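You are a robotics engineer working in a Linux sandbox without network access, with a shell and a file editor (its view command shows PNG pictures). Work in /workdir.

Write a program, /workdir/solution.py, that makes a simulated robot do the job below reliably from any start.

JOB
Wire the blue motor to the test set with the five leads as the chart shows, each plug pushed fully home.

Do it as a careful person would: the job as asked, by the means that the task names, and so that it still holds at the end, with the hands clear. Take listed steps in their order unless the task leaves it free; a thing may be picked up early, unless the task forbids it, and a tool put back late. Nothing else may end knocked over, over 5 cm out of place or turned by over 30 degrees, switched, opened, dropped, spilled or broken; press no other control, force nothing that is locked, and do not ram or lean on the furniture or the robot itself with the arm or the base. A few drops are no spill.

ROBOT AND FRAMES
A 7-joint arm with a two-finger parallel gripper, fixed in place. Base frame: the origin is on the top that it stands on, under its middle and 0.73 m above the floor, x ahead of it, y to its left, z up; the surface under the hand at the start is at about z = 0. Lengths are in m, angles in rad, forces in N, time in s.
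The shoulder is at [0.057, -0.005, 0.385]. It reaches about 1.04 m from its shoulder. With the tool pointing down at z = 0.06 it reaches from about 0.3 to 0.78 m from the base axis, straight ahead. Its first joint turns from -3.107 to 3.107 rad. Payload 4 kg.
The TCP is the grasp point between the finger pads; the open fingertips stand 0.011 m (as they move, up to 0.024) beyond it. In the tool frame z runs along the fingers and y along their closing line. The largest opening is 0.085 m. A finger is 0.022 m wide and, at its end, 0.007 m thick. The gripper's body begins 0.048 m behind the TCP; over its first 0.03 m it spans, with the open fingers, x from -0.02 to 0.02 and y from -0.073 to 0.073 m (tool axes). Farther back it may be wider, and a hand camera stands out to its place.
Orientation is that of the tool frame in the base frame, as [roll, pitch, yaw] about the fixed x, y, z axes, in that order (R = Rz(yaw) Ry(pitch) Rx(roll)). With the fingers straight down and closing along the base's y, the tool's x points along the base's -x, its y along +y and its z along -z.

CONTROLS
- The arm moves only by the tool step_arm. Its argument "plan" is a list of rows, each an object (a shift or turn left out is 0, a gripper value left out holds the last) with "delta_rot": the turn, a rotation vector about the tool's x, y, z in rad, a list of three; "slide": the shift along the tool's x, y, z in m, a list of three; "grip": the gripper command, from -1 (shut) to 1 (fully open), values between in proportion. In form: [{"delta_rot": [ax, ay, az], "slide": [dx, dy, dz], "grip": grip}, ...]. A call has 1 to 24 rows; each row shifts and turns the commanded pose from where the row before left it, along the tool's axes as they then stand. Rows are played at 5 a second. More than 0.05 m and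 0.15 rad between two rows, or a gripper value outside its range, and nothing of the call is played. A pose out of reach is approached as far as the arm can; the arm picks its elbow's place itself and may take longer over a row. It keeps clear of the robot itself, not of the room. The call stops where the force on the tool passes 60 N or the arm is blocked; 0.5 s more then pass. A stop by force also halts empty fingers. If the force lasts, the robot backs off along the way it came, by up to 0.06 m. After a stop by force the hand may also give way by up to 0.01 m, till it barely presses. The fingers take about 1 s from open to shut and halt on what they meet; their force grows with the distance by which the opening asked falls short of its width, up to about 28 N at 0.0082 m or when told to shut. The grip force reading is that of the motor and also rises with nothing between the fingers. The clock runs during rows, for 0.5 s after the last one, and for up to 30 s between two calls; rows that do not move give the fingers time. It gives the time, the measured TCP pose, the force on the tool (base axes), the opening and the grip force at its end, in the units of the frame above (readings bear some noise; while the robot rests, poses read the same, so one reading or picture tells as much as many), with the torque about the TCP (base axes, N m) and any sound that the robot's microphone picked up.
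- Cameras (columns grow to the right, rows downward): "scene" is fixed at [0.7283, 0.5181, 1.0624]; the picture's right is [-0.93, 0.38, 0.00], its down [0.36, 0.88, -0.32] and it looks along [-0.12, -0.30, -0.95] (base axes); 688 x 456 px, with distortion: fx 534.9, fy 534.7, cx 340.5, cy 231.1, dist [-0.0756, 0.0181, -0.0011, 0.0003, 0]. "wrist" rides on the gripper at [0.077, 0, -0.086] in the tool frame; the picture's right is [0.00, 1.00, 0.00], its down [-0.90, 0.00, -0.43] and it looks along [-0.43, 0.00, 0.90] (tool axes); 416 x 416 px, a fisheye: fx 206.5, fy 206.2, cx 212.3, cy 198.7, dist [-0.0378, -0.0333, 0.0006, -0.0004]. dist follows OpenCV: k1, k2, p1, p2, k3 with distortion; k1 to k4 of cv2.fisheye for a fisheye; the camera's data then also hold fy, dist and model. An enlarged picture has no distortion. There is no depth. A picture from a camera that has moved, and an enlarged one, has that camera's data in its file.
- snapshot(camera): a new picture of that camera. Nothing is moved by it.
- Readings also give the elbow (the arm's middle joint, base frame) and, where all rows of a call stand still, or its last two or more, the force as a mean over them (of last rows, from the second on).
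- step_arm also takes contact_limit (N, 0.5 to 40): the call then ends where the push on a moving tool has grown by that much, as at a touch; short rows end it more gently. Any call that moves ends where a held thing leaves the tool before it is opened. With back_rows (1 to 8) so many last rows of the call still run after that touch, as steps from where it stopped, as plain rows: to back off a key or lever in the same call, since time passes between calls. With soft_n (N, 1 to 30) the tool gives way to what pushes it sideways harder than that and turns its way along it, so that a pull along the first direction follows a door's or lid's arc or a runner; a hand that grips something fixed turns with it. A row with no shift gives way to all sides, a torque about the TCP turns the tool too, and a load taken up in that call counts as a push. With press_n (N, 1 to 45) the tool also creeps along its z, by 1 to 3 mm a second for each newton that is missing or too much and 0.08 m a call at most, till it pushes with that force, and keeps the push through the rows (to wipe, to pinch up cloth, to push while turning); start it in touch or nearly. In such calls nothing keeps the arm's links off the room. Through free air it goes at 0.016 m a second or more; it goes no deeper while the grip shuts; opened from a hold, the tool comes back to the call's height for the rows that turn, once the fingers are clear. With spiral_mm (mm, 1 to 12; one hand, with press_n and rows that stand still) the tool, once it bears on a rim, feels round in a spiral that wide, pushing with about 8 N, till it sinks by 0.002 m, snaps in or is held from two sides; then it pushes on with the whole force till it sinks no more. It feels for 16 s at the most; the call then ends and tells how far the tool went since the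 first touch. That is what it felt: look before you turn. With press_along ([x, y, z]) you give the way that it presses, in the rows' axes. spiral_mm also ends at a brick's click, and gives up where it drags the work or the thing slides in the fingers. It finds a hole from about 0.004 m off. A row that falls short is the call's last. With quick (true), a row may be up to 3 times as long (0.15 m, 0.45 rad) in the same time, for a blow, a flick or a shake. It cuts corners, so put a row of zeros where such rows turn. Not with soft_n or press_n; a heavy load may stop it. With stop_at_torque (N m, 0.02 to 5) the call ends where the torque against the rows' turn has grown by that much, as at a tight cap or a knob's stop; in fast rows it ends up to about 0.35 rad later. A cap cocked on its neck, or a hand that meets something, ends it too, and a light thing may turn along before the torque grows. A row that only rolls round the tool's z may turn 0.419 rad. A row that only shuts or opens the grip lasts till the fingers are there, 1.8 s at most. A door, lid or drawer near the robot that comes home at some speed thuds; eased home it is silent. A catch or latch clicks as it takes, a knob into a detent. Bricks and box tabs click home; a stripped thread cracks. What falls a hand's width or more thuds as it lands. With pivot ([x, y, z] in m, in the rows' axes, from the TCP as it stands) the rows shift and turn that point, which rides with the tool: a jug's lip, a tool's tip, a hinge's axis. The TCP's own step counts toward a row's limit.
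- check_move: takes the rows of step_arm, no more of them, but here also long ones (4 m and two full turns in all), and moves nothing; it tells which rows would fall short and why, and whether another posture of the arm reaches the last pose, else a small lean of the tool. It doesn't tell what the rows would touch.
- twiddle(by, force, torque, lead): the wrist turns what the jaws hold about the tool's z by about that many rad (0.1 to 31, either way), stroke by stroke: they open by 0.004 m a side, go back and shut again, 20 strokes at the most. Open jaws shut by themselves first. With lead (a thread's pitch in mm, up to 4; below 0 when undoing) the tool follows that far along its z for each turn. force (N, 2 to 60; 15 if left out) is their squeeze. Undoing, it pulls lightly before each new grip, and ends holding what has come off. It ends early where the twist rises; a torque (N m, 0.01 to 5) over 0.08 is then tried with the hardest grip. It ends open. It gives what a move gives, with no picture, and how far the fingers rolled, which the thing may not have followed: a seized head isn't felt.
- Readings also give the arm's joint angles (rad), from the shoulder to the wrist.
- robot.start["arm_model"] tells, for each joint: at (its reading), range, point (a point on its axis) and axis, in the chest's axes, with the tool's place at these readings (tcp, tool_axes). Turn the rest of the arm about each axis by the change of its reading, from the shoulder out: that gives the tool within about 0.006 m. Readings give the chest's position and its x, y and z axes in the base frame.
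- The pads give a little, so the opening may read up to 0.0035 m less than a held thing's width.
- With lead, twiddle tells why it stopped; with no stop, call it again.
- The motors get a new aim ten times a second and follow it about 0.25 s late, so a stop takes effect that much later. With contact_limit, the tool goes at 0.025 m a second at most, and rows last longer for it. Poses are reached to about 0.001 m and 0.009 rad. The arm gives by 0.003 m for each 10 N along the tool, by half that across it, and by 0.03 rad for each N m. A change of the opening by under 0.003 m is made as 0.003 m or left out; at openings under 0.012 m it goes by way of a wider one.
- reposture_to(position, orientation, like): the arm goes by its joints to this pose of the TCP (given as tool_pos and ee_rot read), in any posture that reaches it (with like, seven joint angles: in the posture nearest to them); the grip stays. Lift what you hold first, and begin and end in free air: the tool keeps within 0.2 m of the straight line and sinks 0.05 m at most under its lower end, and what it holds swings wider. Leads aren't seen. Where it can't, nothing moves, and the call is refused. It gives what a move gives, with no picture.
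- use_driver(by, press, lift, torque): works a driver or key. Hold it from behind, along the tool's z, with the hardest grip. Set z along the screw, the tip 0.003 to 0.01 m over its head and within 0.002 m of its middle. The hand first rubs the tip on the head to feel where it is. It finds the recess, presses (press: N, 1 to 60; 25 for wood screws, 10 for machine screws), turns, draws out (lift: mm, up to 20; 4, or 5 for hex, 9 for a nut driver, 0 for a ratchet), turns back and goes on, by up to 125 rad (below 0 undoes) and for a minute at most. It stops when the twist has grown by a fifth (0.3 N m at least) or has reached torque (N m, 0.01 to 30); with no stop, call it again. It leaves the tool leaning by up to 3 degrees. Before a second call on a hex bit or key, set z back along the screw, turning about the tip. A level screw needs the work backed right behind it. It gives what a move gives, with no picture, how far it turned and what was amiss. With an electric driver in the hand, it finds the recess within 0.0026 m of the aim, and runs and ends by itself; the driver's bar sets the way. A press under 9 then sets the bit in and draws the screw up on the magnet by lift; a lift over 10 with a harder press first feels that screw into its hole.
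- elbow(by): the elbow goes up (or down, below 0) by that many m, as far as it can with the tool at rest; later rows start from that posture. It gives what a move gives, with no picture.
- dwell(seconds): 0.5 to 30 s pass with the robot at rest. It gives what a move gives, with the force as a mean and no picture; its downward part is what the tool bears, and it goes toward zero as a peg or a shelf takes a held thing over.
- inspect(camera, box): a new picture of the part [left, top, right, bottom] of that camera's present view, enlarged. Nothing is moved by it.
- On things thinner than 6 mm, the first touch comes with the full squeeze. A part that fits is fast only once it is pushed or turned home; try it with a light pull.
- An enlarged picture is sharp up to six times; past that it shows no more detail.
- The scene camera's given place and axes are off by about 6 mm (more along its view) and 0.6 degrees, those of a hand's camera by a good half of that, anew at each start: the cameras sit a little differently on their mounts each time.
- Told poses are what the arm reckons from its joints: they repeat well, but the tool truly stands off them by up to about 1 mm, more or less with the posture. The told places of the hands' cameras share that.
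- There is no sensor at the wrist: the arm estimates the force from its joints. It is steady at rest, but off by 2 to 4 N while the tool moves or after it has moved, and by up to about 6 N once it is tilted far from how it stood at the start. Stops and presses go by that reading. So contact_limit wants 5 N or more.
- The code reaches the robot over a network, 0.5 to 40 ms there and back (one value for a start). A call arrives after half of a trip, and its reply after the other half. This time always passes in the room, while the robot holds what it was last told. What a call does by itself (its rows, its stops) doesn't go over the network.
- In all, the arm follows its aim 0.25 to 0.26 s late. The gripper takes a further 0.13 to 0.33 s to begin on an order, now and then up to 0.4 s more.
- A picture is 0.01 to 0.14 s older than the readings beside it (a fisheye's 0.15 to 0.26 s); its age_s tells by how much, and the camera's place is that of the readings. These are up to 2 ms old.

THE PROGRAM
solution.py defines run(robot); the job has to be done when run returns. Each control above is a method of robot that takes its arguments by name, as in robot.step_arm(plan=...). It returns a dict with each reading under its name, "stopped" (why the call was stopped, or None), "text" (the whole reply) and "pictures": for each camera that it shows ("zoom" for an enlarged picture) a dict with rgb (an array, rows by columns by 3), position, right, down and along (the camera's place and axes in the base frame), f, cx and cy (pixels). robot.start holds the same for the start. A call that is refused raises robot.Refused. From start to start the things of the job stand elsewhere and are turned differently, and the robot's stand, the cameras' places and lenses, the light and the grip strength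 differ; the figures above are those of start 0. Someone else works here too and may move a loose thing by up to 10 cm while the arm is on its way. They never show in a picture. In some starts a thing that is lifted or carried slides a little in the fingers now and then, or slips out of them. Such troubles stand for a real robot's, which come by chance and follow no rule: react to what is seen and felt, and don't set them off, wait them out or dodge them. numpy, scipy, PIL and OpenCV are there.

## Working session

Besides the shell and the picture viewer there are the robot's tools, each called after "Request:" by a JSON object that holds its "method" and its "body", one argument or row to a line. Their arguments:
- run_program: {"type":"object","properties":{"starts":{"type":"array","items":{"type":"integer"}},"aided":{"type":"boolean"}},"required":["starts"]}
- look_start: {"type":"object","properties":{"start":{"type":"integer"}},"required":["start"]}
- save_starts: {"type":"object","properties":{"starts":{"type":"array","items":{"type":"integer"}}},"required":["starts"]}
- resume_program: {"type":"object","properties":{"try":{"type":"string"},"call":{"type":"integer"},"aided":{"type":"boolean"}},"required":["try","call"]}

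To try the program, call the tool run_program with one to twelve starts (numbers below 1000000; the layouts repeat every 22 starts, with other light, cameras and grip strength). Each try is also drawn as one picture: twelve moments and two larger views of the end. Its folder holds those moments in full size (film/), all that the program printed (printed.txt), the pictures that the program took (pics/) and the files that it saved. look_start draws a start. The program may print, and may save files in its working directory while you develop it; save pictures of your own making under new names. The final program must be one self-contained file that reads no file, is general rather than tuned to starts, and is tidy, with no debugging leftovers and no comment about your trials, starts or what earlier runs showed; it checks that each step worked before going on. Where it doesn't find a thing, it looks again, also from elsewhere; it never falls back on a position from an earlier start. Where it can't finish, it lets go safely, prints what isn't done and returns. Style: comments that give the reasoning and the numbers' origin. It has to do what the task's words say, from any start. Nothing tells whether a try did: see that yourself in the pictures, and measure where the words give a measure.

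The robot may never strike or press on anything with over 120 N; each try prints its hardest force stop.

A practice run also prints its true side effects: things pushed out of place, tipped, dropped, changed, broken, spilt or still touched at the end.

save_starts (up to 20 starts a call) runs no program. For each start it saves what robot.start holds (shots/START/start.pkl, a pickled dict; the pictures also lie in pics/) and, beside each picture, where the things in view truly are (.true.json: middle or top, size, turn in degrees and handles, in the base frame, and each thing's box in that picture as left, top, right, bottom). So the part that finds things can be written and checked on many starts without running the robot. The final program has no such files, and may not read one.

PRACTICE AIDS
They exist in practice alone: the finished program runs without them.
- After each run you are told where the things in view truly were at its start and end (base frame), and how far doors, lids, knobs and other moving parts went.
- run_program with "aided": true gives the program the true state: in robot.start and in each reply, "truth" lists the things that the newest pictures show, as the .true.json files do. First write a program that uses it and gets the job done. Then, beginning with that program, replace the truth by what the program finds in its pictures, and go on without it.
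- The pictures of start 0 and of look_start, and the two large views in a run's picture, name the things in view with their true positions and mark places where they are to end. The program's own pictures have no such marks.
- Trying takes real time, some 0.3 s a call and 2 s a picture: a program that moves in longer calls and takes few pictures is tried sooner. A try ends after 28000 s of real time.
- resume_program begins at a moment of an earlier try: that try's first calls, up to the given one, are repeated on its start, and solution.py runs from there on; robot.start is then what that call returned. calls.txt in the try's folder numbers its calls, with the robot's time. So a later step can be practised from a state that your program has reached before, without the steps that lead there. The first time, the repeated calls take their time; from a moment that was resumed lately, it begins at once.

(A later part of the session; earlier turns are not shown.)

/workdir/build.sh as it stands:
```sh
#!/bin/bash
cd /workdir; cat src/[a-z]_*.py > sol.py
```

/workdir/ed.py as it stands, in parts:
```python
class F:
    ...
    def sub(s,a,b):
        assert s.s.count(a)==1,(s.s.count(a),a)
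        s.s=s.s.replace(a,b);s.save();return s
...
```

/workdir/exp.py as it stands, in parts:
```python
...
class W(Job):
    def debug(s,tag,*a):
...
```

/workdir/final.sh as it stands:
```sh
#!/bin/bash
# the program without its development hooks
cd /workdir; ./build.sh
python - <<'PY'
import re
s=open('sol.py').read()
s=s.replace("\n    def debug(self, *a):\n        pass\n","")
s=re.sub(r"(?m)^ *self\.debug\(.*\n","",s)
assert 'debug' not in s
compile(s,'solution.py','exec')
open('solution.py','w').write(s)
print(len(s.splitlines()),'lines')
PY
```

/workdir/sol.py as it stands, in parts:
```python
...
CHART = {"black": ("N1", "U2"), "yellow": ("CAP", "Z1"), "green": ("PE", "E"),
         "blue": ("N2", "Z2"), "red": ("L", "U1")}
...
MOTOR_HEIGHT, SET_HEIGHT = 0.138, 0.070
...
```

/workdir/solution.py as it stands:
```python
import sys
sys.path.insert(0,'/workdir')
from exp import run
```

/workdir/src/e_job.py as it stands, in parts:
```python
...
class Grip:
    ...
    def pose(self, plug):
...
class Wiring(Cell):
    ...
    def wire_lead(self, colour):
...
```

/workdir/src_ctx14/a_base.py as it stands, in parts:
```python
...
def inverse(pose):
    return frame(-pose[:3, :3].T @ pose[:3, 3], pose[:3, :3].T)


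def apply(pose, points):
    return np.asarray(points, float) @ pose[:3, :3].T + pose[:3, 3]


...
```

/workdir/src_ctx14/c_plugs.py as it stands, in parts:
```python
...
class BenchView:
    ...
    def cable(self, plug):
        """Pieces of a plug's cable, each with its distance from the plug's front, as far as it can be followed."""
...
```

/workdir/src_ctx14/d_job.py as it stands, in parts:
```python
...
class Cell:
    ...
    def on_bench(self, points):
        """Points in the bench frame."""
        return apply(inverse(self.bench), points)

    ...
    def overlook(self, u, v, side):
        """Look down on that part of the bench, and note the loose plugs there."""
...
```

```bash
cd /workdir; cp src_ctx13/f_job.py src/f_job.py; python - <<'E'
from ed import F
f=F('f')
f.sub("# ---------------------------------------------------------------- a lead that runs under the motor","# ---------------------------------------------------------------- a lead that runs under a device")
f.sub('''    def unwired(self):''','''    def prop(self):
        """The colour of a lead on whose cable the test set stands, or None."""
        def distance(plug):
            pieces = [plug] + [piece for _, piece in self.overview.cable(plug)]
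            u, v, _ = apply(inverse(self.test_set.pose), [piece.pose[:3, 3] for piece in pieces]).T
            return np.hypot(np.maximum(np.abs(u) - 0.12, 0), v).min()

        # A cable under it raises the test set's middle by 0.003 m, and that is measured to 0.001 m.
        if self.test_set.pose[2, 3] < SET_HEIGHT + 0.002:
            return None
        plugs = self.overlook(0.16, self.on_bench(self.test_set.pose[:3, 3])[1], -np.pi / 2)
        self.debug("prop", {plug.colour: distance(plug).round(3) for plug in plugs}, 0)
        return min(plugs, key=distance).colour if plugs else None

    def unwired(self):''')
f.sub('''            return
        for _ in range(2):''','''            return
        # A pull on such a lead would drag the test set along, so it is left where it lies.
        prop = self.prop()
        if prop:
            print(f"The test set stands on the {prop} lead.")
        for _ in range(2):''')
f.sub('''            for colour in CHART:
                self.wire_lead(colour)''','''            for colour in CHART:
                if colour != prop:
                    self.wire_lead(colour)''')
E
sed -i 's/    cut=150/    cut=1100/; /c.AZ=/d; s/;n=int(os.getcwd().split(.start.)\[-1\])//' exp.py; tail -15 exp.py; ./stub.sh; sed -n '/def prop/,$p' src/f_job.py; cat ev.sh dbg.sh
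```

```text
    pickle.dump(rb.start,open('start.pkl','wb'))
    f=[f for f in sorted(glob.glob(f'/workdir/runs/{run}/rec/*.pkl')) if int(f[-8:-4])>n][0];st=pickle.load(open(f,'rb'))['state']
    c=cls(rb);c.arm.reading=now;c.mount=st['mount'];c.motor.pose=st['motor'];c.test_set.pose=st['test_set'];c.motor.wired,c.test_set.wired=st['wired'];c.set_bench(st['bench']);rb.job=c
    return c
def run(robot):
    rb=Rec(robot);c=None
    try:
        if robot.start['time_s']>0:
            import res;res.go(rb)
        else:
            c=W(rb);rb.job=c
            c.work()
    except Cut: pass
    finally:
        c=rb.job;out('DBG ===== END',len(c.motor.wired)+len(c.test_set.wired),'t',rb.last['time_s'],'real',round(time.time()-rb.t0))
    def prop(self):
        """The colour of a lead on whose cable the test set stands, or None."""
        def distance(plug):
            pieces = [plug] + [piece for _, piece in self.overview.cable(plug)]
            u, v, _ = apply(inverse(self.test_set.pose), [piece.pose[:3, 3] for piece in pieces]).T
            return np.hypot(np.maximum(np.abs(u) - 0.12, 0), v).min()

        # A cable under it raises the test set's middle by 0.003 m, and that is measured to 0.001 m.
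        if self.test_set.pose[2, 3] < SET_HEIGHT + 0.002:
            return None
        plugs = self.overlook(0.16, self.on_bench(self.test_set.pose[:3, 3])[1], -np.pi / 2)
        self.debug("prop", {plug.colour: distance(plug).round(3) for plug in plugs}, 0)
        return min(plugs, key=distance).colour if plugs else None

    def unwired(self):
        return [f"{colour} lead to {socket} of the {device.name}" for colour, sockets in CHART.items()
                for device, socket in zip((self.test_set, self.motor), sockets) if socket not in device.wired]

    def work(self):
        if all(self.trouble_in(self.survey) for _ in range(3)):
            return
        # A pull on such a lead would drag the test set along, so it is left where it lies.
        prop = self.prop()
        if prop:
            print(f"The test set stands on the {prop} lead.")
        for _ in range(2):
            self.trouble_in(self.free_lead)
            # Lead by lead: a cable that is fast at both ends can't be swept away by the next.
            for colour in CHART:
                if colour != prop:
                    self.wire_lead(colour)
            for device in self.devices:
                self.trouble_in(self.check_sockets, device)
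            if not self.unwired():
                break
        self.rise()


def run(robot):
    job = Job(robot)
    try:
        job.work()
    except robot.Refused as refusal:
        print("The robot refused a call:", refusal)
        with contextlib.suppress(robot.Refused):
            job.recover()
    for connection in job.unwired():
        print("Not done:", connection)
for r in runs/$1; do echo "# $r"; grep -E "DBG " $r/log.txt | grep -v "DBG rings" | sed -E 's/DBG (s )?//; s/ +/ /g; s/\[ /[/g; s/np.float64//g' | tr '\n' ';' | cut -c1-${2:-1300}; echo; done
#!/bin/bash
# compact event log; lines of attempts that went straight through are left out unless $2 is set
for d in /workdir/runs/$1; do echo -n "## $(basename $d)"; awk '/^[0-9]/{n=$1} /^DBG/{ if ($2=="rings" || $2=="pressed" && $5==1) next; if ($2=="=====") printf "\n[%s]", n; $1=""; printf "%s;", $0}' $d/log.txt | sed -E "s/===== //; s/ +/ /g; s/\[ /[/g; s/'//g; s/np.float64//g; s/, /,/g; s/test set/set/; s/; the commanded pose is now the measured one//; s/([^0-9])0\./\1./g; s/TROUBLE/!!/g; s/ nogrip [^;]*;//; s/rough \[[^]]*\] \[(\[[^]]*\]),\[[^]]*\],\[[^]]*\]\]/rough\1/; s/(over [^ ]* [^ ]*) \[[^]]*\]/\1/g; s/(circle [A-Za-z]* [^ ]*) \[[^]]*\]/\1/g; s/True/T/g; s/False/F/g" | { if [ -z "$2" ]; then grep -vE '^\[[0-9]+\] [a-z]+ [a-z]+;( rough[^;]*;( slip [^;]*;)+)? (norings; )?over [^;]*; hop [^;]*; push T [^;]*;$'; else cat; fi; }; done
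```

Request:
{"method": "run_program", "body": {
  "starts": [30,52,74,59,13,54,205,206,207,208,213,214],
  "aided": true
}}

```text
start 30: the program ran to its end; ended at 1664 s after 1136 calls; force stops 0; side effects: none; picture: runs/056_start30/film.png
truly, at the start (base frame, m): red test lead middle [0.519, 0.247, 0.003]; red plug middle [0.828, 0.26, 0.006], turned 86.0 degrees; red plug middle [0.212, 0.265, 0.007], turned 164.0 degrees; black test lead middle [0.538, 0.164, 0.003]; black plug middle [0.847, 0.159, 0.006], turned 82.0 degrees; black plug middle [0.229, 0.167, 0.006], turned 9.0 degrees; yellow test lead middle [0.603, 0.323, 0.002]; yellow plug middle [0.912, 0.314, 0.006], turned 61.0 degrees; yellow plug middle [0.293, 0.331, 0.006], turned 56.0 degrees; blue test lead middle [0.494, 0.182, 0.002]; blue plug middle [0.796, 0.214, 0.006], turned 94.0 degrees; blue plug middle [0.192, 0.136, 0.006], turned -80.0 degrees; green test lead middle [0.413, 0.256, 0.003]; green plug middle [0.717, 0.293, 0.006], turned 96.0 degrees; green plug middle [0.108, 0.235, 0.006], turned 94.0 degrees; wiring chart middle [0.605, -0.193, 0.133], turned -173.0 degrees
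truly, at the end (base frame, m): red test lead middle [0.553, 0.162, 0.036]; red plug middle [0.685, 0.136, 0.029], turned -79.0 degrees; red plug middle [0.389, 0.255, 0.007], turned -110.0 degrees; black test lead middle [0.498, 0.133, 0.088]; black plug middle [0.687, 0.09, 0.081], turned 102.0 degrees; black plug middle [0.358, 0.092, 0.149], turned -84.0 degrees; yellow test lead middle [0.526, 0.155, 0.09]; yellow plug middle [0.648, 0.081, 0.081], turned 74.0 degrees; yellow plug middle [0.396, 0.095, 0.149], turned -130.0 degrees; blue test lead middle [0.458, 0.137, 0.088]; blue plug middle [0.609, 0.072, 0.081], turned 122.0 degrees; blue plug middle [0.38, 0.058, 0.149], turned -85.0 degrees; green test lead middle [0.443, 0.137, 0.088]; green plug middle [0.57, 0.062, 0.081], turned 133.0 degrees; green plug middle [0.342, 0.055, 0.149], turned -84.0 degrees; blue motor middle [0.379, 0.075, 0.069], turned -175.0 degrees

start 52: the program ran to its end; ended at 1039 s after 714 calls; force stops 0; side effects: none; picture: runs/056_start52/film.png
truly, at the start (base frame, m): red test lead middle [0.519, 0.247, 0.003]; red plug middle [0.828, 0.26, 0.006], turned 86.0 degrees; red plug middle [0.212, 0.265, 0.007], turned 164.0 degrees; black test lead middle [0.538, 0.164, 0.003]; black plug middle [0.847, 0.159, 0.006], turned 82.0 degrees; black plug middle [0.229, 0.167, 0.006], turned 9.0 degrees; yellow test lead middle [0.603, 0.323, 0.002]; yellow plug middle [0.912, 0.314, 0.006], turned 61.0 degrees; yellow plug middle [0.293, 0.331, 0.006], turned 56.0 degrees; blue test lead middle [0.494, 0.182, 0.002]; blue plug middle [0.796, 0.215, 0.006], turned 94.0 degrees; blue plug middle [0.192, 0.136, 0.006], turned -80.0 degrees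; green test lead middle [0.413, 0.256, 0.003]; green plug middle [0.717, 0.294, 0.006], turned 96.0 degrees; green plug middle [0.108, 0.235, 0.006], turned 94.0 degrees; wiring chart middle [0.605, -0.193, 0.133], turned -173.0 degrees
truly, at the end (base frame, m): red test lead middle [0.555, 0.141, 0.101]; red plug middle [0.726, 0.1, 0.081], turned 134.0 degrees; red plug middle [0.418, 0.062, 0.149], turned 111.0 degrees; black test lead middle [0.504, 0.142, 0.088]; black plug middle [0.687, 0.091, 0.081], turned 103.0 degrees; black plug middle [0.358, 0.092, 0.149], turned -84.0 degrees; yellow test lead middle [0.53, 0.154, 0.089]; yellow plug middle [0.648, 0.081, 0.081], turned 74.0 degrees; yellow plug middle [0.396, 0.096, 0.149], turned -131.0 degrees; blue test lead middle [0.458, 0.142, 0.106]; blue plug middle [0.609, 0.072, 0.081], turned 119.0 degrees; blue plug middle [0.38, 0.058, 0.149], turned -130.0 degrees; green test lead middle [0.458, 0.142, 0.116]; green plug middle [0.57, 0.063, 0.081], turned 133.0 degrees; green plug middle [0.342, 0.055, 0.149], turned -85.0 degrees; motor test set middle [0.657, 0.044, 0.035], turned -167.0 degrees

start 74: the program ran to its end; ended at 1137 s after 732 calls; force stops 0; side effects: none; picture: runs/056_start74/film.png
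truly, at the start (base frame, m): red test lead middle [0.519, 0.247, 0.003]; red plug middle [0.828, 0.26, 0.006], turned 86.0 degrees; red plug middle [0.212, 0.265, 0.007], turned 164.0 degrees; black test lead middle [0.538, 0.164, 0.003]; black plug middle [0.847, 0.159, 0.006], turned 82.0 degrees; black plug middle [0.229, 0.167, 0.006], turned 9.0 degrees; yellow test lead middle [0.603, 0.323, 0.002]; yellow plug middle [0.912, 0.314, 0.006], turned 61.0 degrees; yellow plug middle [0.293, 0.331, 0.006], turned 56.0 degrees; blue test lead middle [0.494, 0.182, 0.002]; blue plug middle [0.796, 0.214, 0.006], turned 94.0 degrees; blue plug middle [0.192, 0.136, 0.006], turned -80.0 degrees; green test lead middle [0.413, 0.256, 0.003]; green plug middle [0.717, 0.293, 0.006], turned 96.0 degrees; green plug middle [0.108, 0.235, 0.006], turned 94.0 degrees; motor test set middle [0.657, 0.044, 0.035], turned -167.0 degrees
truly, at the end (base frame, m): red test lead middle [0.544, 0.134, 0.098]; red plug middle [0.726, 0.1, 0.081], turned 134.0 degrees; red plug middle [0.418, 0.061, 0.149], turned 103.0 degrees; black test lead middle [0.508, 0.145, 0.089]; black plug middle [0.687, 0.09, 0.081], turned 103.0 degrees; black plug middle [0.358, 0.092, 0.149], turned -86.0 degrees; yellow test lead middle [0.527, 0.165, 0.096]; yellow plug middle [0.648, 0.081, 0.081], turned 104.0 degrees; yellow plug middle [0.396, 0.095, 0.149], turned -130.0 degrees; blue test lead middle [0.503, 0.138, 0.093]; blue plug middle [0.609, 0.072, 0.081], turned 118.0 degrees; blue plug middle [0.38, 0.058, 0.149], turned -131.0 degrees; green test lead middle [0.472, 0.109, 0.109]; green plug middle [0.57, 0.062, 0.081], turned 133.0 degrees; green plug middle [0.342, 0.055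, 0.149], turned -85.0 degrees; motor test set middle [0.657, 0.044, 0.035], turned -167.0 degrees

start 59: the program ran to its end; ended at 1078 s after 771 calls; force stops 0; side effects: none; picture: runs/056_start59/film.png
truly, at the start (base frame, m): red test lead middle [0.605, 0.305, 0.002]; red plug middle [0.914, 0.29, 0.006], turned 55.0 degrees; red plug middle [0.295, 0.32, 0.006], turned 44.0 degrees; black test lead middle [0.512, 0.173, 0.002]; black plug middle [0.813, 0.231, 0.006], turned 92.0 degrees; black plug middle [0.212, 0.106, 0.006], turned 102.0 degrees; yellow test lead middle [0.498, 0.389, 0.002]; yellow plug middle [0.808, 0.39, 0.006], turned 63.0 degrees; yellow plug middle [0.189, 0.388, 0.006], turned 58.0 degrees; blue test lead middle [0.448, 0.287, 0.002]; blue plug middle [0.755, 0.262, 0.006], turned -30.0 degrees; blue plug middle [0.139, 0.288, 0.006], turned 78.0 degrees; green test lead middle [0.489, 0.344, 0.002]; green plug middle [0.798, 0.344, 0.006], turned 77.0 degrees; green plug middle [0.179, 0.343, 0.006], turned 78.0 degrees; blue motor middle [0.384, 0.135, 0.069], turned -178.0 degrees
truly, at the end (base frame, m): red test lead middle [0.566, 0.218, 0.122]; red plug middle [0.749, 0.158, 0.081], turned 94.0 degrees; red plug middle [0.423, 0.121, 0.149], turned -72.0 degrees; black test lead middle [0.519, 0.202, 0.095]; black plug middle [0.708, 0.156, 0.081], turned 92.0 degrees; black plug middle [0.364, 0.154, 0.149], turned -86.0 degrees; yellow test lead middle [0.518, 0.231, 0.098]; yellow plug middle [0.669, 0.154, 0.081], turned 94.0 degrees; yellow plug middle [0.402, 0.156, 0.149], turned -87.0 degrees; blue test lead middle [0.473, 0.098, 0.096]; blue plug middle [0.629, 0.152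, 0.081], turned 93.0 degrees; blue plug middle [0.385, 0.119, 0.149], turned -87.0 degrees; green test lead middle [0.459, 0.097, 0.101]; green plug middle [0.589, 0.149, 0.081], turned 94.0 degrees; green plug middle [0.347, 0.117, 0.149], turned 48.0 degrees; motor test set middle [0.671, 0.116, 0.035], turned -177.0 degrees

start 13: the program ran to its end; ended at 812 s after 561 calls; force stops 0; side effects: none; picture: runs/056_start13/film.png
truly, at the start (base frame, m): red test lead middle [0.47, 0.303, 0.003]; red plug middle [0.779, 0.307, 0.006], turned -80.0 degrees; red plug middle [0.16, 0.306, 0.006], turned 84.0 degrees; black test lead middle [0.55, 0.184, 0.002]; black plug middle [0.852, 0.115, 0.006], turned -104.0 degrees; black plug middle [0.248, 0.25, 0.011], turned -62.0 degrees; yellow test lead middle [0.593, 0.362, 0.002]; yellow plug middle [0.902, 0.351, 0.006], turned 61.0 degrees; yellow plug middle [0.283, 0.372, 0.006], turned 49.0 degrees; blue test lead middle [0.428, 0.27, 0.003]; blue plug middle [0.733, 0.26, 0.006], turned 102.0 degrees; blue plug middle [0.127, 0.27, 0.006], turned 94.0 degrees; green test lead middle [0.435, 0.295, 0.002]; green plug middle [0.738, 0.341, 0.006], turned 64.0 degrees; green plug middle [0.137, 0.221, 0.006], turned 69.0 degrees; blue motor middle [0.326, 0.154, 0.069], turned -179.0 degrees
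truly, at the end (base frame, m): red test lead middle [0.509, 0.222, 0.101]; red plug middle [0.692, 0.174, 0.085], turned 134.0 degrees; red plug middle [0.364, 0.138, 0.149], turned -119.0 degrees; black test lead middle [0.553, 0.19, 0.003]; black plug middle [0.852, 0.115, 0.006], turned -102.0 degrees; black plug middle [0.257, 0.273, 0.006], turned -153.0 degrees; yellow test lead middle [0.495, 0.24, 0.101]; yellow plug middle [0.612, 0.175, 0.085], turned 90.0 degrees; yellow plug middle [0.344, 0.173, 0.149], turned -119.0 degrees; blue test lead middle [0.421, 0.224, 0.094]; blue plug middle [0.572, 0.176, 0.084], turned 90.0 degrees; blue plug middle [0.326, 0.137, 0.149], turned -74.0 degrees; green test lead middle [0.392, 0.224, 0.09]; green plug middle [0.532, 0.176, 0.084], turned 90.0 degrees; green plug middle [0.288, 0.136, 0.149], turned -73.0 degrees; motor test set middle [0.612, 0.139, 0.038], turned 179.0 degrees
The test set stands on the black lead.

start 54: the program ran to its end; ended at 1048 s after 747 calls; force stops 0; side effects: none; picture: runs/056_start54/film.png
truly, at the start (base frame, m): red test lead middle [0.62, 0.329, 0.004]; red plug middle [0.927, 0.304, 0.006], turned 81.0 degrees; red plug middle [0.315, 0.371, 0.006], turned 69.0 degrees; black test lead middle [0.481, 0.227, 0.002]; black plug middle [0.786, 0.277, 0.006], turned 70.0 degrees; black plug middle [0.175, 0.176, 0.006], turned 80.0 degrees; yellow test lead middle [0.491, 0.432, 0.002]; yellow plug middle [0.801, 0.436, 0.006], turned 63.0 degrees; yellow plug middle [0.182, 0.428, 0.006], turned 58.0 degrees; blue test lead middle [0.552, 0.35, 0.002]; blue plug middle [0.858, 0.371, 0.006], turned -87.0 degrees; blue plug middle [0.244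, 0.338, 0.006], turned 66.0 degrees; green test lead middle [0.451, 0.333, 0.004]; green plug middle [0.754, 0.386, 0.007], turned -169.0 degrees; green plug middle [0.146, 0.29, 0.006], turned 96.0 degrees; blue motor middle [0.376, 0.194, 0.069], turned -175.0 degrees
truly, at the end (base frame, m): red test lead middle [0.562, 0.262, 0.107]; red plug middle [0.737, 0.202, 0.081], turned 98.0 degrees; red plug middle [0.425, 0.186, 0.149], turned -83.0 degrees; black test lead middle [0.515, 0.266, 0.096]; black plug middle [0.697, 0.196, 0.081], turned 98.0 degrees; black plug middle [0.364, 0.214, 0.149], turned -82.0 degrees; yellow test lead middle [0.515, 0.279, 0.094]; yellow plug middle [0.658, 0.191, 0.081], turned 98.0 degrees; yellow plug middle [0.401, 0.219, 0.149], turned -82.0 degrees; blue test lead middle [0.489, 0.259, 0.095]; blue plug middle [0.618, 0.185, 0.081], turned 114.0 degrees; blue plug middle [0.387, 0.181, 0.149], turned -129.0 degrees; green test lead middle [0.473, 0.27, 0.116]; green plug middle [0.578, 0.18, 0.081], turned 113.0 degrees; green plug middle [0.349, 0.176, 0.149], turned -68.0 degrees; motor test set middle [0.663, 0.153, 0.035], turned -172.0 degrees

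start 205: the program ran to its end; ended at 1112 s after 770 calls; force stops 0; side effects: none; picture: runs/056_start205/film.png
truly, at the start (base frame, m): red test lead middle [0.451, 0.414, 0.002]; red plug middle [0.757, 0.432, 0.006], turned 85.0 degrees; red plug middle [0.145, 0.396, 0.006], turned 67.0 degrees; black test lead middle [0.365, 0.294, 0.002]; black plug middle [0.673, 0.325, 0.006], turned 67.0 degrees; black plug middle [0.057, 0.262, 0.006], turned 76.0 degrees; yellow test lead middle [0.486, 0.382, 0.005]; yellow plug middle [0.783, 0.37, 0.006], turned 85.0 degrees; yellow plug middle [0.203, 0.464, 0.006], turned -108.0 degrees; blue test lead middle [0.315, 0.355, 0.002]; blue plug middle [0.624, 0.361, 0.006], turned 51.0 degrees; blue plug middle [0.005, 0.348, 0.006], turned 77.0 degrees; green test lead middle [0.343, 0.432, 0.002]; green plug middle [0.652, 0.449, 0.006], turned 77.0 degrees; green plug middle [0.035, 0.414, 0.006], turned 84.0 degrees; blue motor middle [0.266, 0.255, 0.069], turned 179.0 degrees
truly, at the end (base frame, m): red test lead middle [0.445, 0.325, 0.121]; red plug middle [0.626, 0.254, 0.081], turned 96.0 degrees; red plug middle [0.306, 0.242, 0.149], turned -59.0 degrees; black test lead middle [0.416, 0.32, 0.103]; black plug middle [0.586, 0.25, 0.081], turned 139.0 degrees; black plug middle [0.249, 0.277, 0.149], turned -134.0 degrees; yellow test lead middle [0.41, 0.337, 0.098]; yellow plug middle [0.547, 0.246, 0.081], turned 95.0 degrees; yellow plug middle [0.287, 0.278, 0.149], turned -105.0 degrees; blue test lead middle [0.359, 0.33, 0.118]; blue plug middle [0.507, 0.242, 0.081], turned 96.0 degrees; blue plug middle [0.268, 0.242, 0.149], turned -60.0 degrees; green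 test lead middle [0.321, 0.328, 0.112]; green plug middle [0.467, 0.238, 0.081], turned 111.0 degrees; green plug middle [0.23, 0.241, 0.149], turned -45.0 degrees; motor test set middle [0.55, 0.208, 0.035], turned -174.0 degrees

start 206: the program ran to its end; ended at 1694 s after 1103 calls; force stops 0; side effects: none; picture: runs/056_start206/film.png
truly, at the start (base frame, m): red test lead middle [0.519, 0.247, 0.003]; red plug middle [0.828, 0.26, 0.006], turned 86.0 degrees; red plug middle [0.212, 0.265, 0.007], turned 164.0 degrees; black test lead middle [0.538, 0.164, 0.003]; black plug middle [0.847, 0.159, 0.006], turned 82.0 degrees; black plug middle [0.229, 0.167, 0.006], turned 9.0 degrees; yellow test lead middle [0.603, 0.323, 0.002]; yellow plug middle [0.912, 0.314, 0.006], turned 61.0 degrees; yellow plug middle [0.293, 0.331, 0.006], turned 56.0 degrees; blue test lead middle [0.494, 0.182, 0.002]; blue plug middle [0.796, 0.215, 0.006], turned 94.0 degrees; blue plug middle [0.192, 0.136, 0.006], turned -80.0 degrees; green test lead middle [0.413, 0.256, 0.003]; green plug middle [0.717, 0.294, 0.006], turned 96.0 degrees; green plug middle [0.108, 0.235, 0.006], turned 94.0 degrees; blue motor middle [0.379, 0.075, 0.069], turned -175.0 degrees
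truly, at the end (base frame, m): red test lead middle [0.548, 0.138, 0.094]; red plug middle [0.726, 0.1, 0.081], turned 90.0 degrees; red plug middle [0.418, 0.061, 0.149], turned -161.0 degrees; black test lead middle [0.499, 0.129, 0.092]; black plug middle [0.687, 0.091, 0.081], turned 145.0 degrees; black plug middle [0.358, 0.092, 0.149], turned -84.0 degrees; yellow test lead middle [0.522, 0.153, 0.086]; yellow plug middle [0.648, 0.081, 0.081], turned 104.0 degrees; yellow plug middle [0.396, 0.096, 0.149], turned -130.0 degrees; blue test lead middle [0.51, 0.135, 0.093]; blue plug middle [0.609, 0.072, 0.081], turned -16.0 degrees; blue plug middle [0.38, 0.058, 0.149], turned 98.0 degrees; green test lead middle [0.448, 0.138, 0.113]; green plug middle [0.57, 0.063, 0.081], turned 132.0 degrees; green plug middle [0.342, 0.055, 0.149], turned -85.0 degrees; motor test set middle [0.657, 0.044, 0.035], turned -167.0 degrees

start 207: the program ran to its end; ended at 995 s after 690 calls; force stops 0; side effects: none; picture: runs/056_start207/film.png
truly, at the start (base frame, m): red test lead middle [0.548, 0.294, 0.002]; red plug middle [0.858, 0.288, 0.006], turned 48.0 degrees; red plug middle [0.239, 0.299, 0.006], turned 36.0 degrees; black test lead middle [0.523, 0.232, 0.002]; black plug middle [0.833, 0.229, 0.006], turned 60.0 degrees; black plug middle [0.214, 0.235, 0.006], turned 70.0 degrees; yellow test lead middle [0.554, 0.379, 0.002]; yellow plug middle [0.863, 0.383, 0.006], turned 63.0 degrees; yellow plug middle [0.244, 0.374, 0.006], turned 59.0 degrees; blue test lead middle [0.435, 0.279, 0.002]; blue plug middle [0.744, 0.275, 0.006], turned 57.0 degrees; blue plug middle [0.125, 0.281, 0.006], turned 75.0 degrees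; green test lead middle [0.439, 0.328, 0.002]; green plug middle [0.749, 0.325, 0.006], turned 76.0 degrees; green plug middle [0.13, 0.329, 0.006], turned 78.0 degrees; wiring chart middle [0.674, -0.124, 0.133], turned -177.0 degrees
truly, at the end (base frame, m): red test lead middle [0.551, 0.233, 0.126]; red plug middle [0.736, 0.178, 0.081], turned 94.0 degrees; red plug middle [0.421, 0.128, 0.149], turned -60.0 degrees; black test lead middle [0.505, 0.224, 0.105]; black plug middle [0.696, 0.175, 0.081], turned 93.0 degrees; black plug middle [0.357, 0.149, 0.149], turned -75.0 degrees; yellow test lead middle [0.508, 0.244, 0.104]; yellow plug middle [0.656, 0.173, 0.081], turned 93.0 degrees; yellow plug middle [0.394, 0.158, 0.149], turned -76.0 degrees; blue test lead middle [0.467, 0.232, 0.117]; blue plug middle [0.617, 0.171, 0.081], turned 94.0 degrees; blue plug middle [0.384, 0.119, 0.149], turned -76.0 degrees; green test lead middle [0.429, 0.224, 0.111]; green plug middle [0.577, 0.168, 0.081], turned 94.0 degrees; green plug middle [0.348, 0.109, 0.149], turned -60.0 degrees; motor test set middle [0.659, 0.135, 0.035], turned -177.0 degrees

start 208: the program ran to its end; ended at 1080 s after 741 calls; force stops 0; side effects: none; picture: runs/056_start208/film.png
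truly, at the start (base frame, m): red test lead middle [0.62, 0.329, 0.004]; red plug middle [0.927, 0.304, 0.006], turned 81.0 degrees; red plug middle [0.315, 0.371, 0.006], turned 69.0 degrees; black test lead middle [0.481, 0.227, 0.002]; black plug middle [0.786, 0.277, 0.006], turned 70.0 degrees; black plug middle [0.175, 0.176, 0.006], turned 80.0 degrees; yellow test lead middle [0.491, 0.432, 0.002]; yellow plug middle [0.801, 0.436, 0.006], turned 63.0 degrees; yellow plug middle [0.182, 0.428, 0.006], turned 58.0 degrees; blue test lead middle [0.552, 0.35, 0.002]; blue plug middle [0.858, 0.371, 0.006], turned -87.0 degrees; blue plug middle [0.244, 0.338, 0.006], turned 66.0 degrees; green test lead middle [0.451, 0.333, 0.004]; green plug middle [0.754, 0.386, 0.007], turned -169.0 degrees; green plug middle [0.146, 0.29, 0.006], turned 96.0 degrees; blue motor middle [0.376, 0.194, 0.069], turned -175.0 degrees
truly, at the end (base frame, m): red test lead middle [0.558, 0.26, 0.099]; red plug middle [0.737, 0.202, 0.081], turned 99.0 degrees; red plug middle [0.418, 0.187, 0.149], turned -130.0 degrees; black test lead middle [0.512, 0.262, 0.093]; black plug middle [0.697, 0.196, 0.081], turned 98.0 degrees; black plug middle [0.358, 0.217, 0.149], turned -84.0 degrees; yellow test lead middle [0.54, 0.274, 0.096]; yellow plug middle [0.658, 0.191, 0.081], turned 98.0 degrees; yellow plug middle [0.396, 0.221, 0.149], turned -85.0 degrees; blue test lead middle [0.478, 0.258, 0.094]; blue plug middle [0.618, 0.185, 0.081], turned 98.0 degrees; blue plug middle [0.38, 0.183, 0.149], turned -129.0 degrees; green test lead middle [0.465, 0.267, 0.114]; green plug middle [0.578, 0.179, 0.081], turned 113.0 degrees; green plug middle [0.342, 0.179, 0.149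], turned -84.0 degrees; motor test set middle [0.663, 0.153, 0.035], turned -172.0 degrees

start 213: the program ran to its end; ended at 1099 s after 803 calls; force stops 0; side effects: none; picture: runs/056_start213/film.png
truly, at the start (base frame, m): red test lead middle [0.605, 0.305, 0.002]; red plug middle [0.914, 0.29, 0.006], turned 55.0 degrees; red plug middle [0.295, 0.32, 0.006], turned 44.0 degrees; black test lead middle [0.512, 0.173, 0.002]; black plug middle [0.813, 0.231, 0.006], turned 92.0 degrees; black plug middle [0.212, 0.106, 0.006], turned 102.0 degrees; yellow test lead middle [0.498, 0.389, 0.002]; yellow plug middle [0.808, 0.39, 0.006], turned 63.0 degrees; yellow plug middle [0.189, 0.388, 0.006], turned 58.0 degrees; blue test lead middle [0.448, 0.287, 0.002]; blue plug middle [0.755, 0.262, 0.006], turned -30.0 degrees; blue plug middle [0.139, 0.288, 0.006], turned 78.0 degrees; green test lead middle [0.489, 0.344, 0.002]; green plug middle [0.798, 0.344, 0.006], turned 77.0 degrees; green plug middle [0.179, 0.343, 0.006], turned 78.0 degrees; blue motor middle [0.384, 0.135, 0.069], turned -178.0 degrees
truly, at the end (base frame, m): red test lead middle [0.563, 0.214, 0.117]; red plug middle [0.748, 0.158, 0.081], turned 119.0 degrees; red plug middle [0.424, 0.123, 0.149], turned -88.0 degrees; black test lead middle [0.523, 0.212, 0.102]; black plug middle [0.708, 0.156, 0.081], turned 93.0 degrees; black plug middle [0.366, 0.157, 0.149], turned -88.0 degrees; yellow test lead middle [0.52, 0.235, 0.1]; yellow plug middle [0.669, 0.154, 0.081], turned 93.0 degrees; yellow plug middle [0.404, 0.158, 0.149], turned -87.0 degrees; blue test lead middle [0.477, 0.097, 0.107]; blue plug middle [0.629, 0.152, 0.081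], turned 94.0 degrees; blue plug middle [0.386, 0.122, 0.149], turned -72.0 degrees; green test lead middle [0.458, 0.088, 0.111]; green plug middle [0.589, 0.149, 0.081], turned 94.0 degrees; green plug middle [0.348, 0.12, 0.149], turned -74.0 degrees; motor test set middle [0.671, 0.116, 0.035], turned -177.0 degrees

start 214: the program ran to its end; ended at 935 s after 625 calls; force stops 0; side effects: none; picture: runs/056_start214/film.png
truly, at the start (base frame, m): red test lead middle [0.542, 0.293, 0.002]; red plug middle [0.85, 0.27, 0.006], turned 48.0 degrees; red plug middle [0.233, 0.315, 0.007], turned -90.0 degrees; black test lead middle [0.47, 0.244, 0.002]; black plug middle [0.78, 0.244, 0.006], turned 61.0 degrees; black plug middle [0.161, 0.244, 0.006], turned 75.0 degrees; yellow test lead middle [0.507, 0.352, 0.002]; yellow plug middle [0.815, 0.337, 0.006], turned 74.0 degrees; yellow plug middle [0.198, 0.367, 0.006], turned -52.0 degrees; blue test lead middle [0.384, 0.268, 0.002]; blue plug middle [0.693, 0.265, 0.006], turned 59.0 degrees; blue plug middle [0.074, 0.269, 0.006], turned 75.0 degrees; green test lead middle [0.43, 0.344, 0.004]; green plug middle [0.725, 0.385, 0.006], turned -88.0 degrees; green plug middle [0.13, 0.335, 0.006], turned -87.0 degrees; blue motor middle [0.333, 0.128, 0.069], turned 172.0 degrees
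truly, at the end (base frame, m): red test lead middle [0.497, 0.201, 0.116]; red plug middle [0.693, 0.168, 0.081], turned 109.0 degrees; red plug middle [0.369, 0.106, 0.149], turned -68.0 degrees; black test lead middle [0.464, 0.213, 0.105]; black plug middle [0.655, 0.155, 0.081], turned 108.0 degrees; black plug middle [0.317, 0.15, 0.149], turned -67.0 degrees; yellow test lead middle [0.484, 0.218, 0.096]; yellow plug middle [0.617, 0.143, 0.081], turned 109.0 degrees; yellow plug middle [0.355, 0.144, 0.149], turned -83.0 degrees; blue test lead middle [0.424, 0.074, 0.093]; blue plug middle [0.579, 0.13, 0.081], turned 109.0 degrees; blue plug middle [0.331, 0.111, 0.149], turned -83.0 degrees; green test lead middle [0.406, 0.199, 0.146]; green plug middle [0.541, 0.118, 0.081], turned 122.0 degrees; green plug middle [0.293, 0.116, 0.149], turned -23.0 degrees; motor test set middle [0.629, 0.107, 0.035], turned -162.0 degrees
```

```bash
cd /workdir; ./dbg.sh '056_start30'; echo; ./dbg.sh '056_start206'; echo;  ./dbg.sh '056_start52'; echo; ./dbg.sh '056_start74'
```

```text
## 056_start30
[85] black set; rough[.22,-.21]; slip 11.9; slip 4.7; slip .6; over -.6 -.5; !! the plug has slid in the fingers;
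[146] black set; rough[.15,-.14];
[176] black set; rough[.04,-.18]; !! the fingers landed on something;
[210] black set; rough[.04,-.18]; !! the fingers landed on something;
[247] black set; rough[.04,-.18]; !! the fingers landed on something;
[279] black set; rough[.04,-.18]; !! the fingers landed on something;
[312] black set; rough[.04,-.18]; !! the fingers landed on something;
[345] black motor; rough[-.51,-.2];
[432] black set; rough[.06,-.22];
[672] green motor; rear 15.0; over .0 4.8; hop 6.1; push T -10.9;
[719] blue set; noroute [(1,0,33,39)]; rough[.09,-.2]; slip 6.8; slip 7.1; slip 8.8; slip 10.0; slip 5.7; !! the cable keeps drawing the plug out of the pads;
[826] blue motor; rough[-.48,-.25];
[857] blue motor; rear 25.0; over .3 6.2; hop 6.2; push T -11.4;
[898] red set; !! there is no way to get at the red plug;
[919] red motor; rough[-.33,-.14]; slip -6.4; slip -11.1; slip -13.9; !! the fingers didnt get the lead alone;
[970] red motor; rough[-.26,-.1]; slip -10.2; slip 7.2; !! the fingers didnt get the lead alone;
[1022] red motor; rough[-.3,-.1]; slip -4.2; slip -4.7; slip -5.1; slip -4.7; slip -4.4; !! the cable keeps drawing the plug out of the pads;
[1079] red motor; rough[-.28,-.09]; slip -4.5; slip -5.1; slip -7.8; slip -7.9; slip -7.6; !! the cable keeps drawing the plug out of the pads;
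[1136] red motor;
[1136] END 8 t 1663.8 real 2235;

## 056_start206
[88] black set; rough[.2,-.21]; slip 3.0; over -17.6 1.3; !! the plug has slid in the fingers;
[180] black motor; rough[-.45,-.2];
[222] black motor; rough[-.47,-.13]; !! the fingers didnt get the lead alone;
[401] green set; rear 25.0; over .5 6.3; hop 5.8; push T -11.0;
[451] green motor; rake -.0004 [-.51,-.12];
[479] green motor; rear 15.0; over .3 6.0; hop 5.9; push T -11.6;
[526] blue set; rough[-.46,-.22];
[629] blue motor; !! no loose blue plug is to be seen; afresh; drawn T [-.6,-.4,.0] .0128;
[766] blue motor; !! there is no way to get at the blue plug; afresh; drawn T [.2,-.5,-.3] .0136;
[955] red motor; noroute [(1,0,95,56)]; rough[-.23,-.1]; !! the fingers landed on something;
[985] red motor; noroute [(1,0,39,33)]; rough[-.2,-.09]; slip 8.3; slip 9.8; slip 11.1; slip 10.3; slip 6.5; !! the cable keeps drawing the plug out of the pads;
[1103] END 10 t 1693.8 real 2018;

## 056_start52
[87] black set; rough[.23,-.21]; !! the arm stopped: stopped in row 5: the held thing left the tool;
[163] black motor; rough[-.4,-.2];
[336] green set; rear 25.0; over -.2 6.6; hop 5.7; push T -11.4;
[448] blue set; rough[.18,-.15]; slip -1.7; over 8.9 1.5; !! the plug has slid in the fingers;
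[714] END 10 t 1039.3 real 1462;

## 056_start74
[135] black motor; rough[-.4,-.2];
[304] green set; rear 25.0; over .2 6.7; hop 5.8; push T -11.3;
[573] red motor; !! the fingers landed on something;
[604] red motor; noroute [(1,0,1000,5)]; rough[-.35,-.23]; slip -5.7; slip -2.4; over -16.1 4.5; !! the plug has slid in the fingers;
[732] END 10 t 1137.0 real 1610;
```

View /workdir/runs/056_start30/film.png

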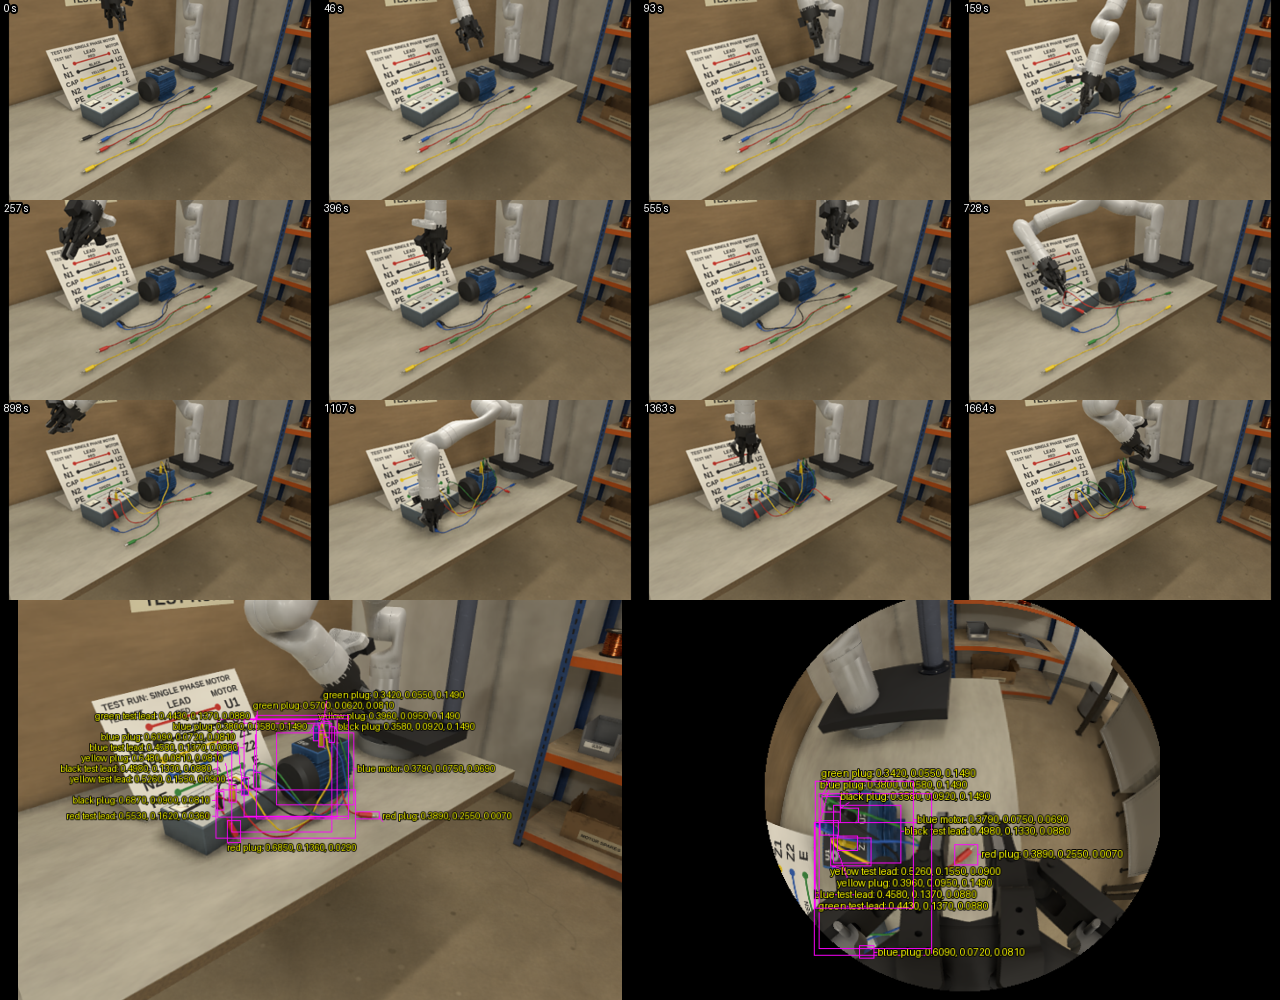

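```bash
cd /workdir; ./final.sh; python -m pyflakes solution.py 2>&1 | head; grep -n "print(" solution.py; cp solution.py final_v2.py
```

```text
1953 lines
python3.13: No module named pyflakes
1930:            print(f"The test set stands on the {prop} lead.")
1949:        print("The robot refused a call:", refusal)
1953:        print("Not done:", connection)
```

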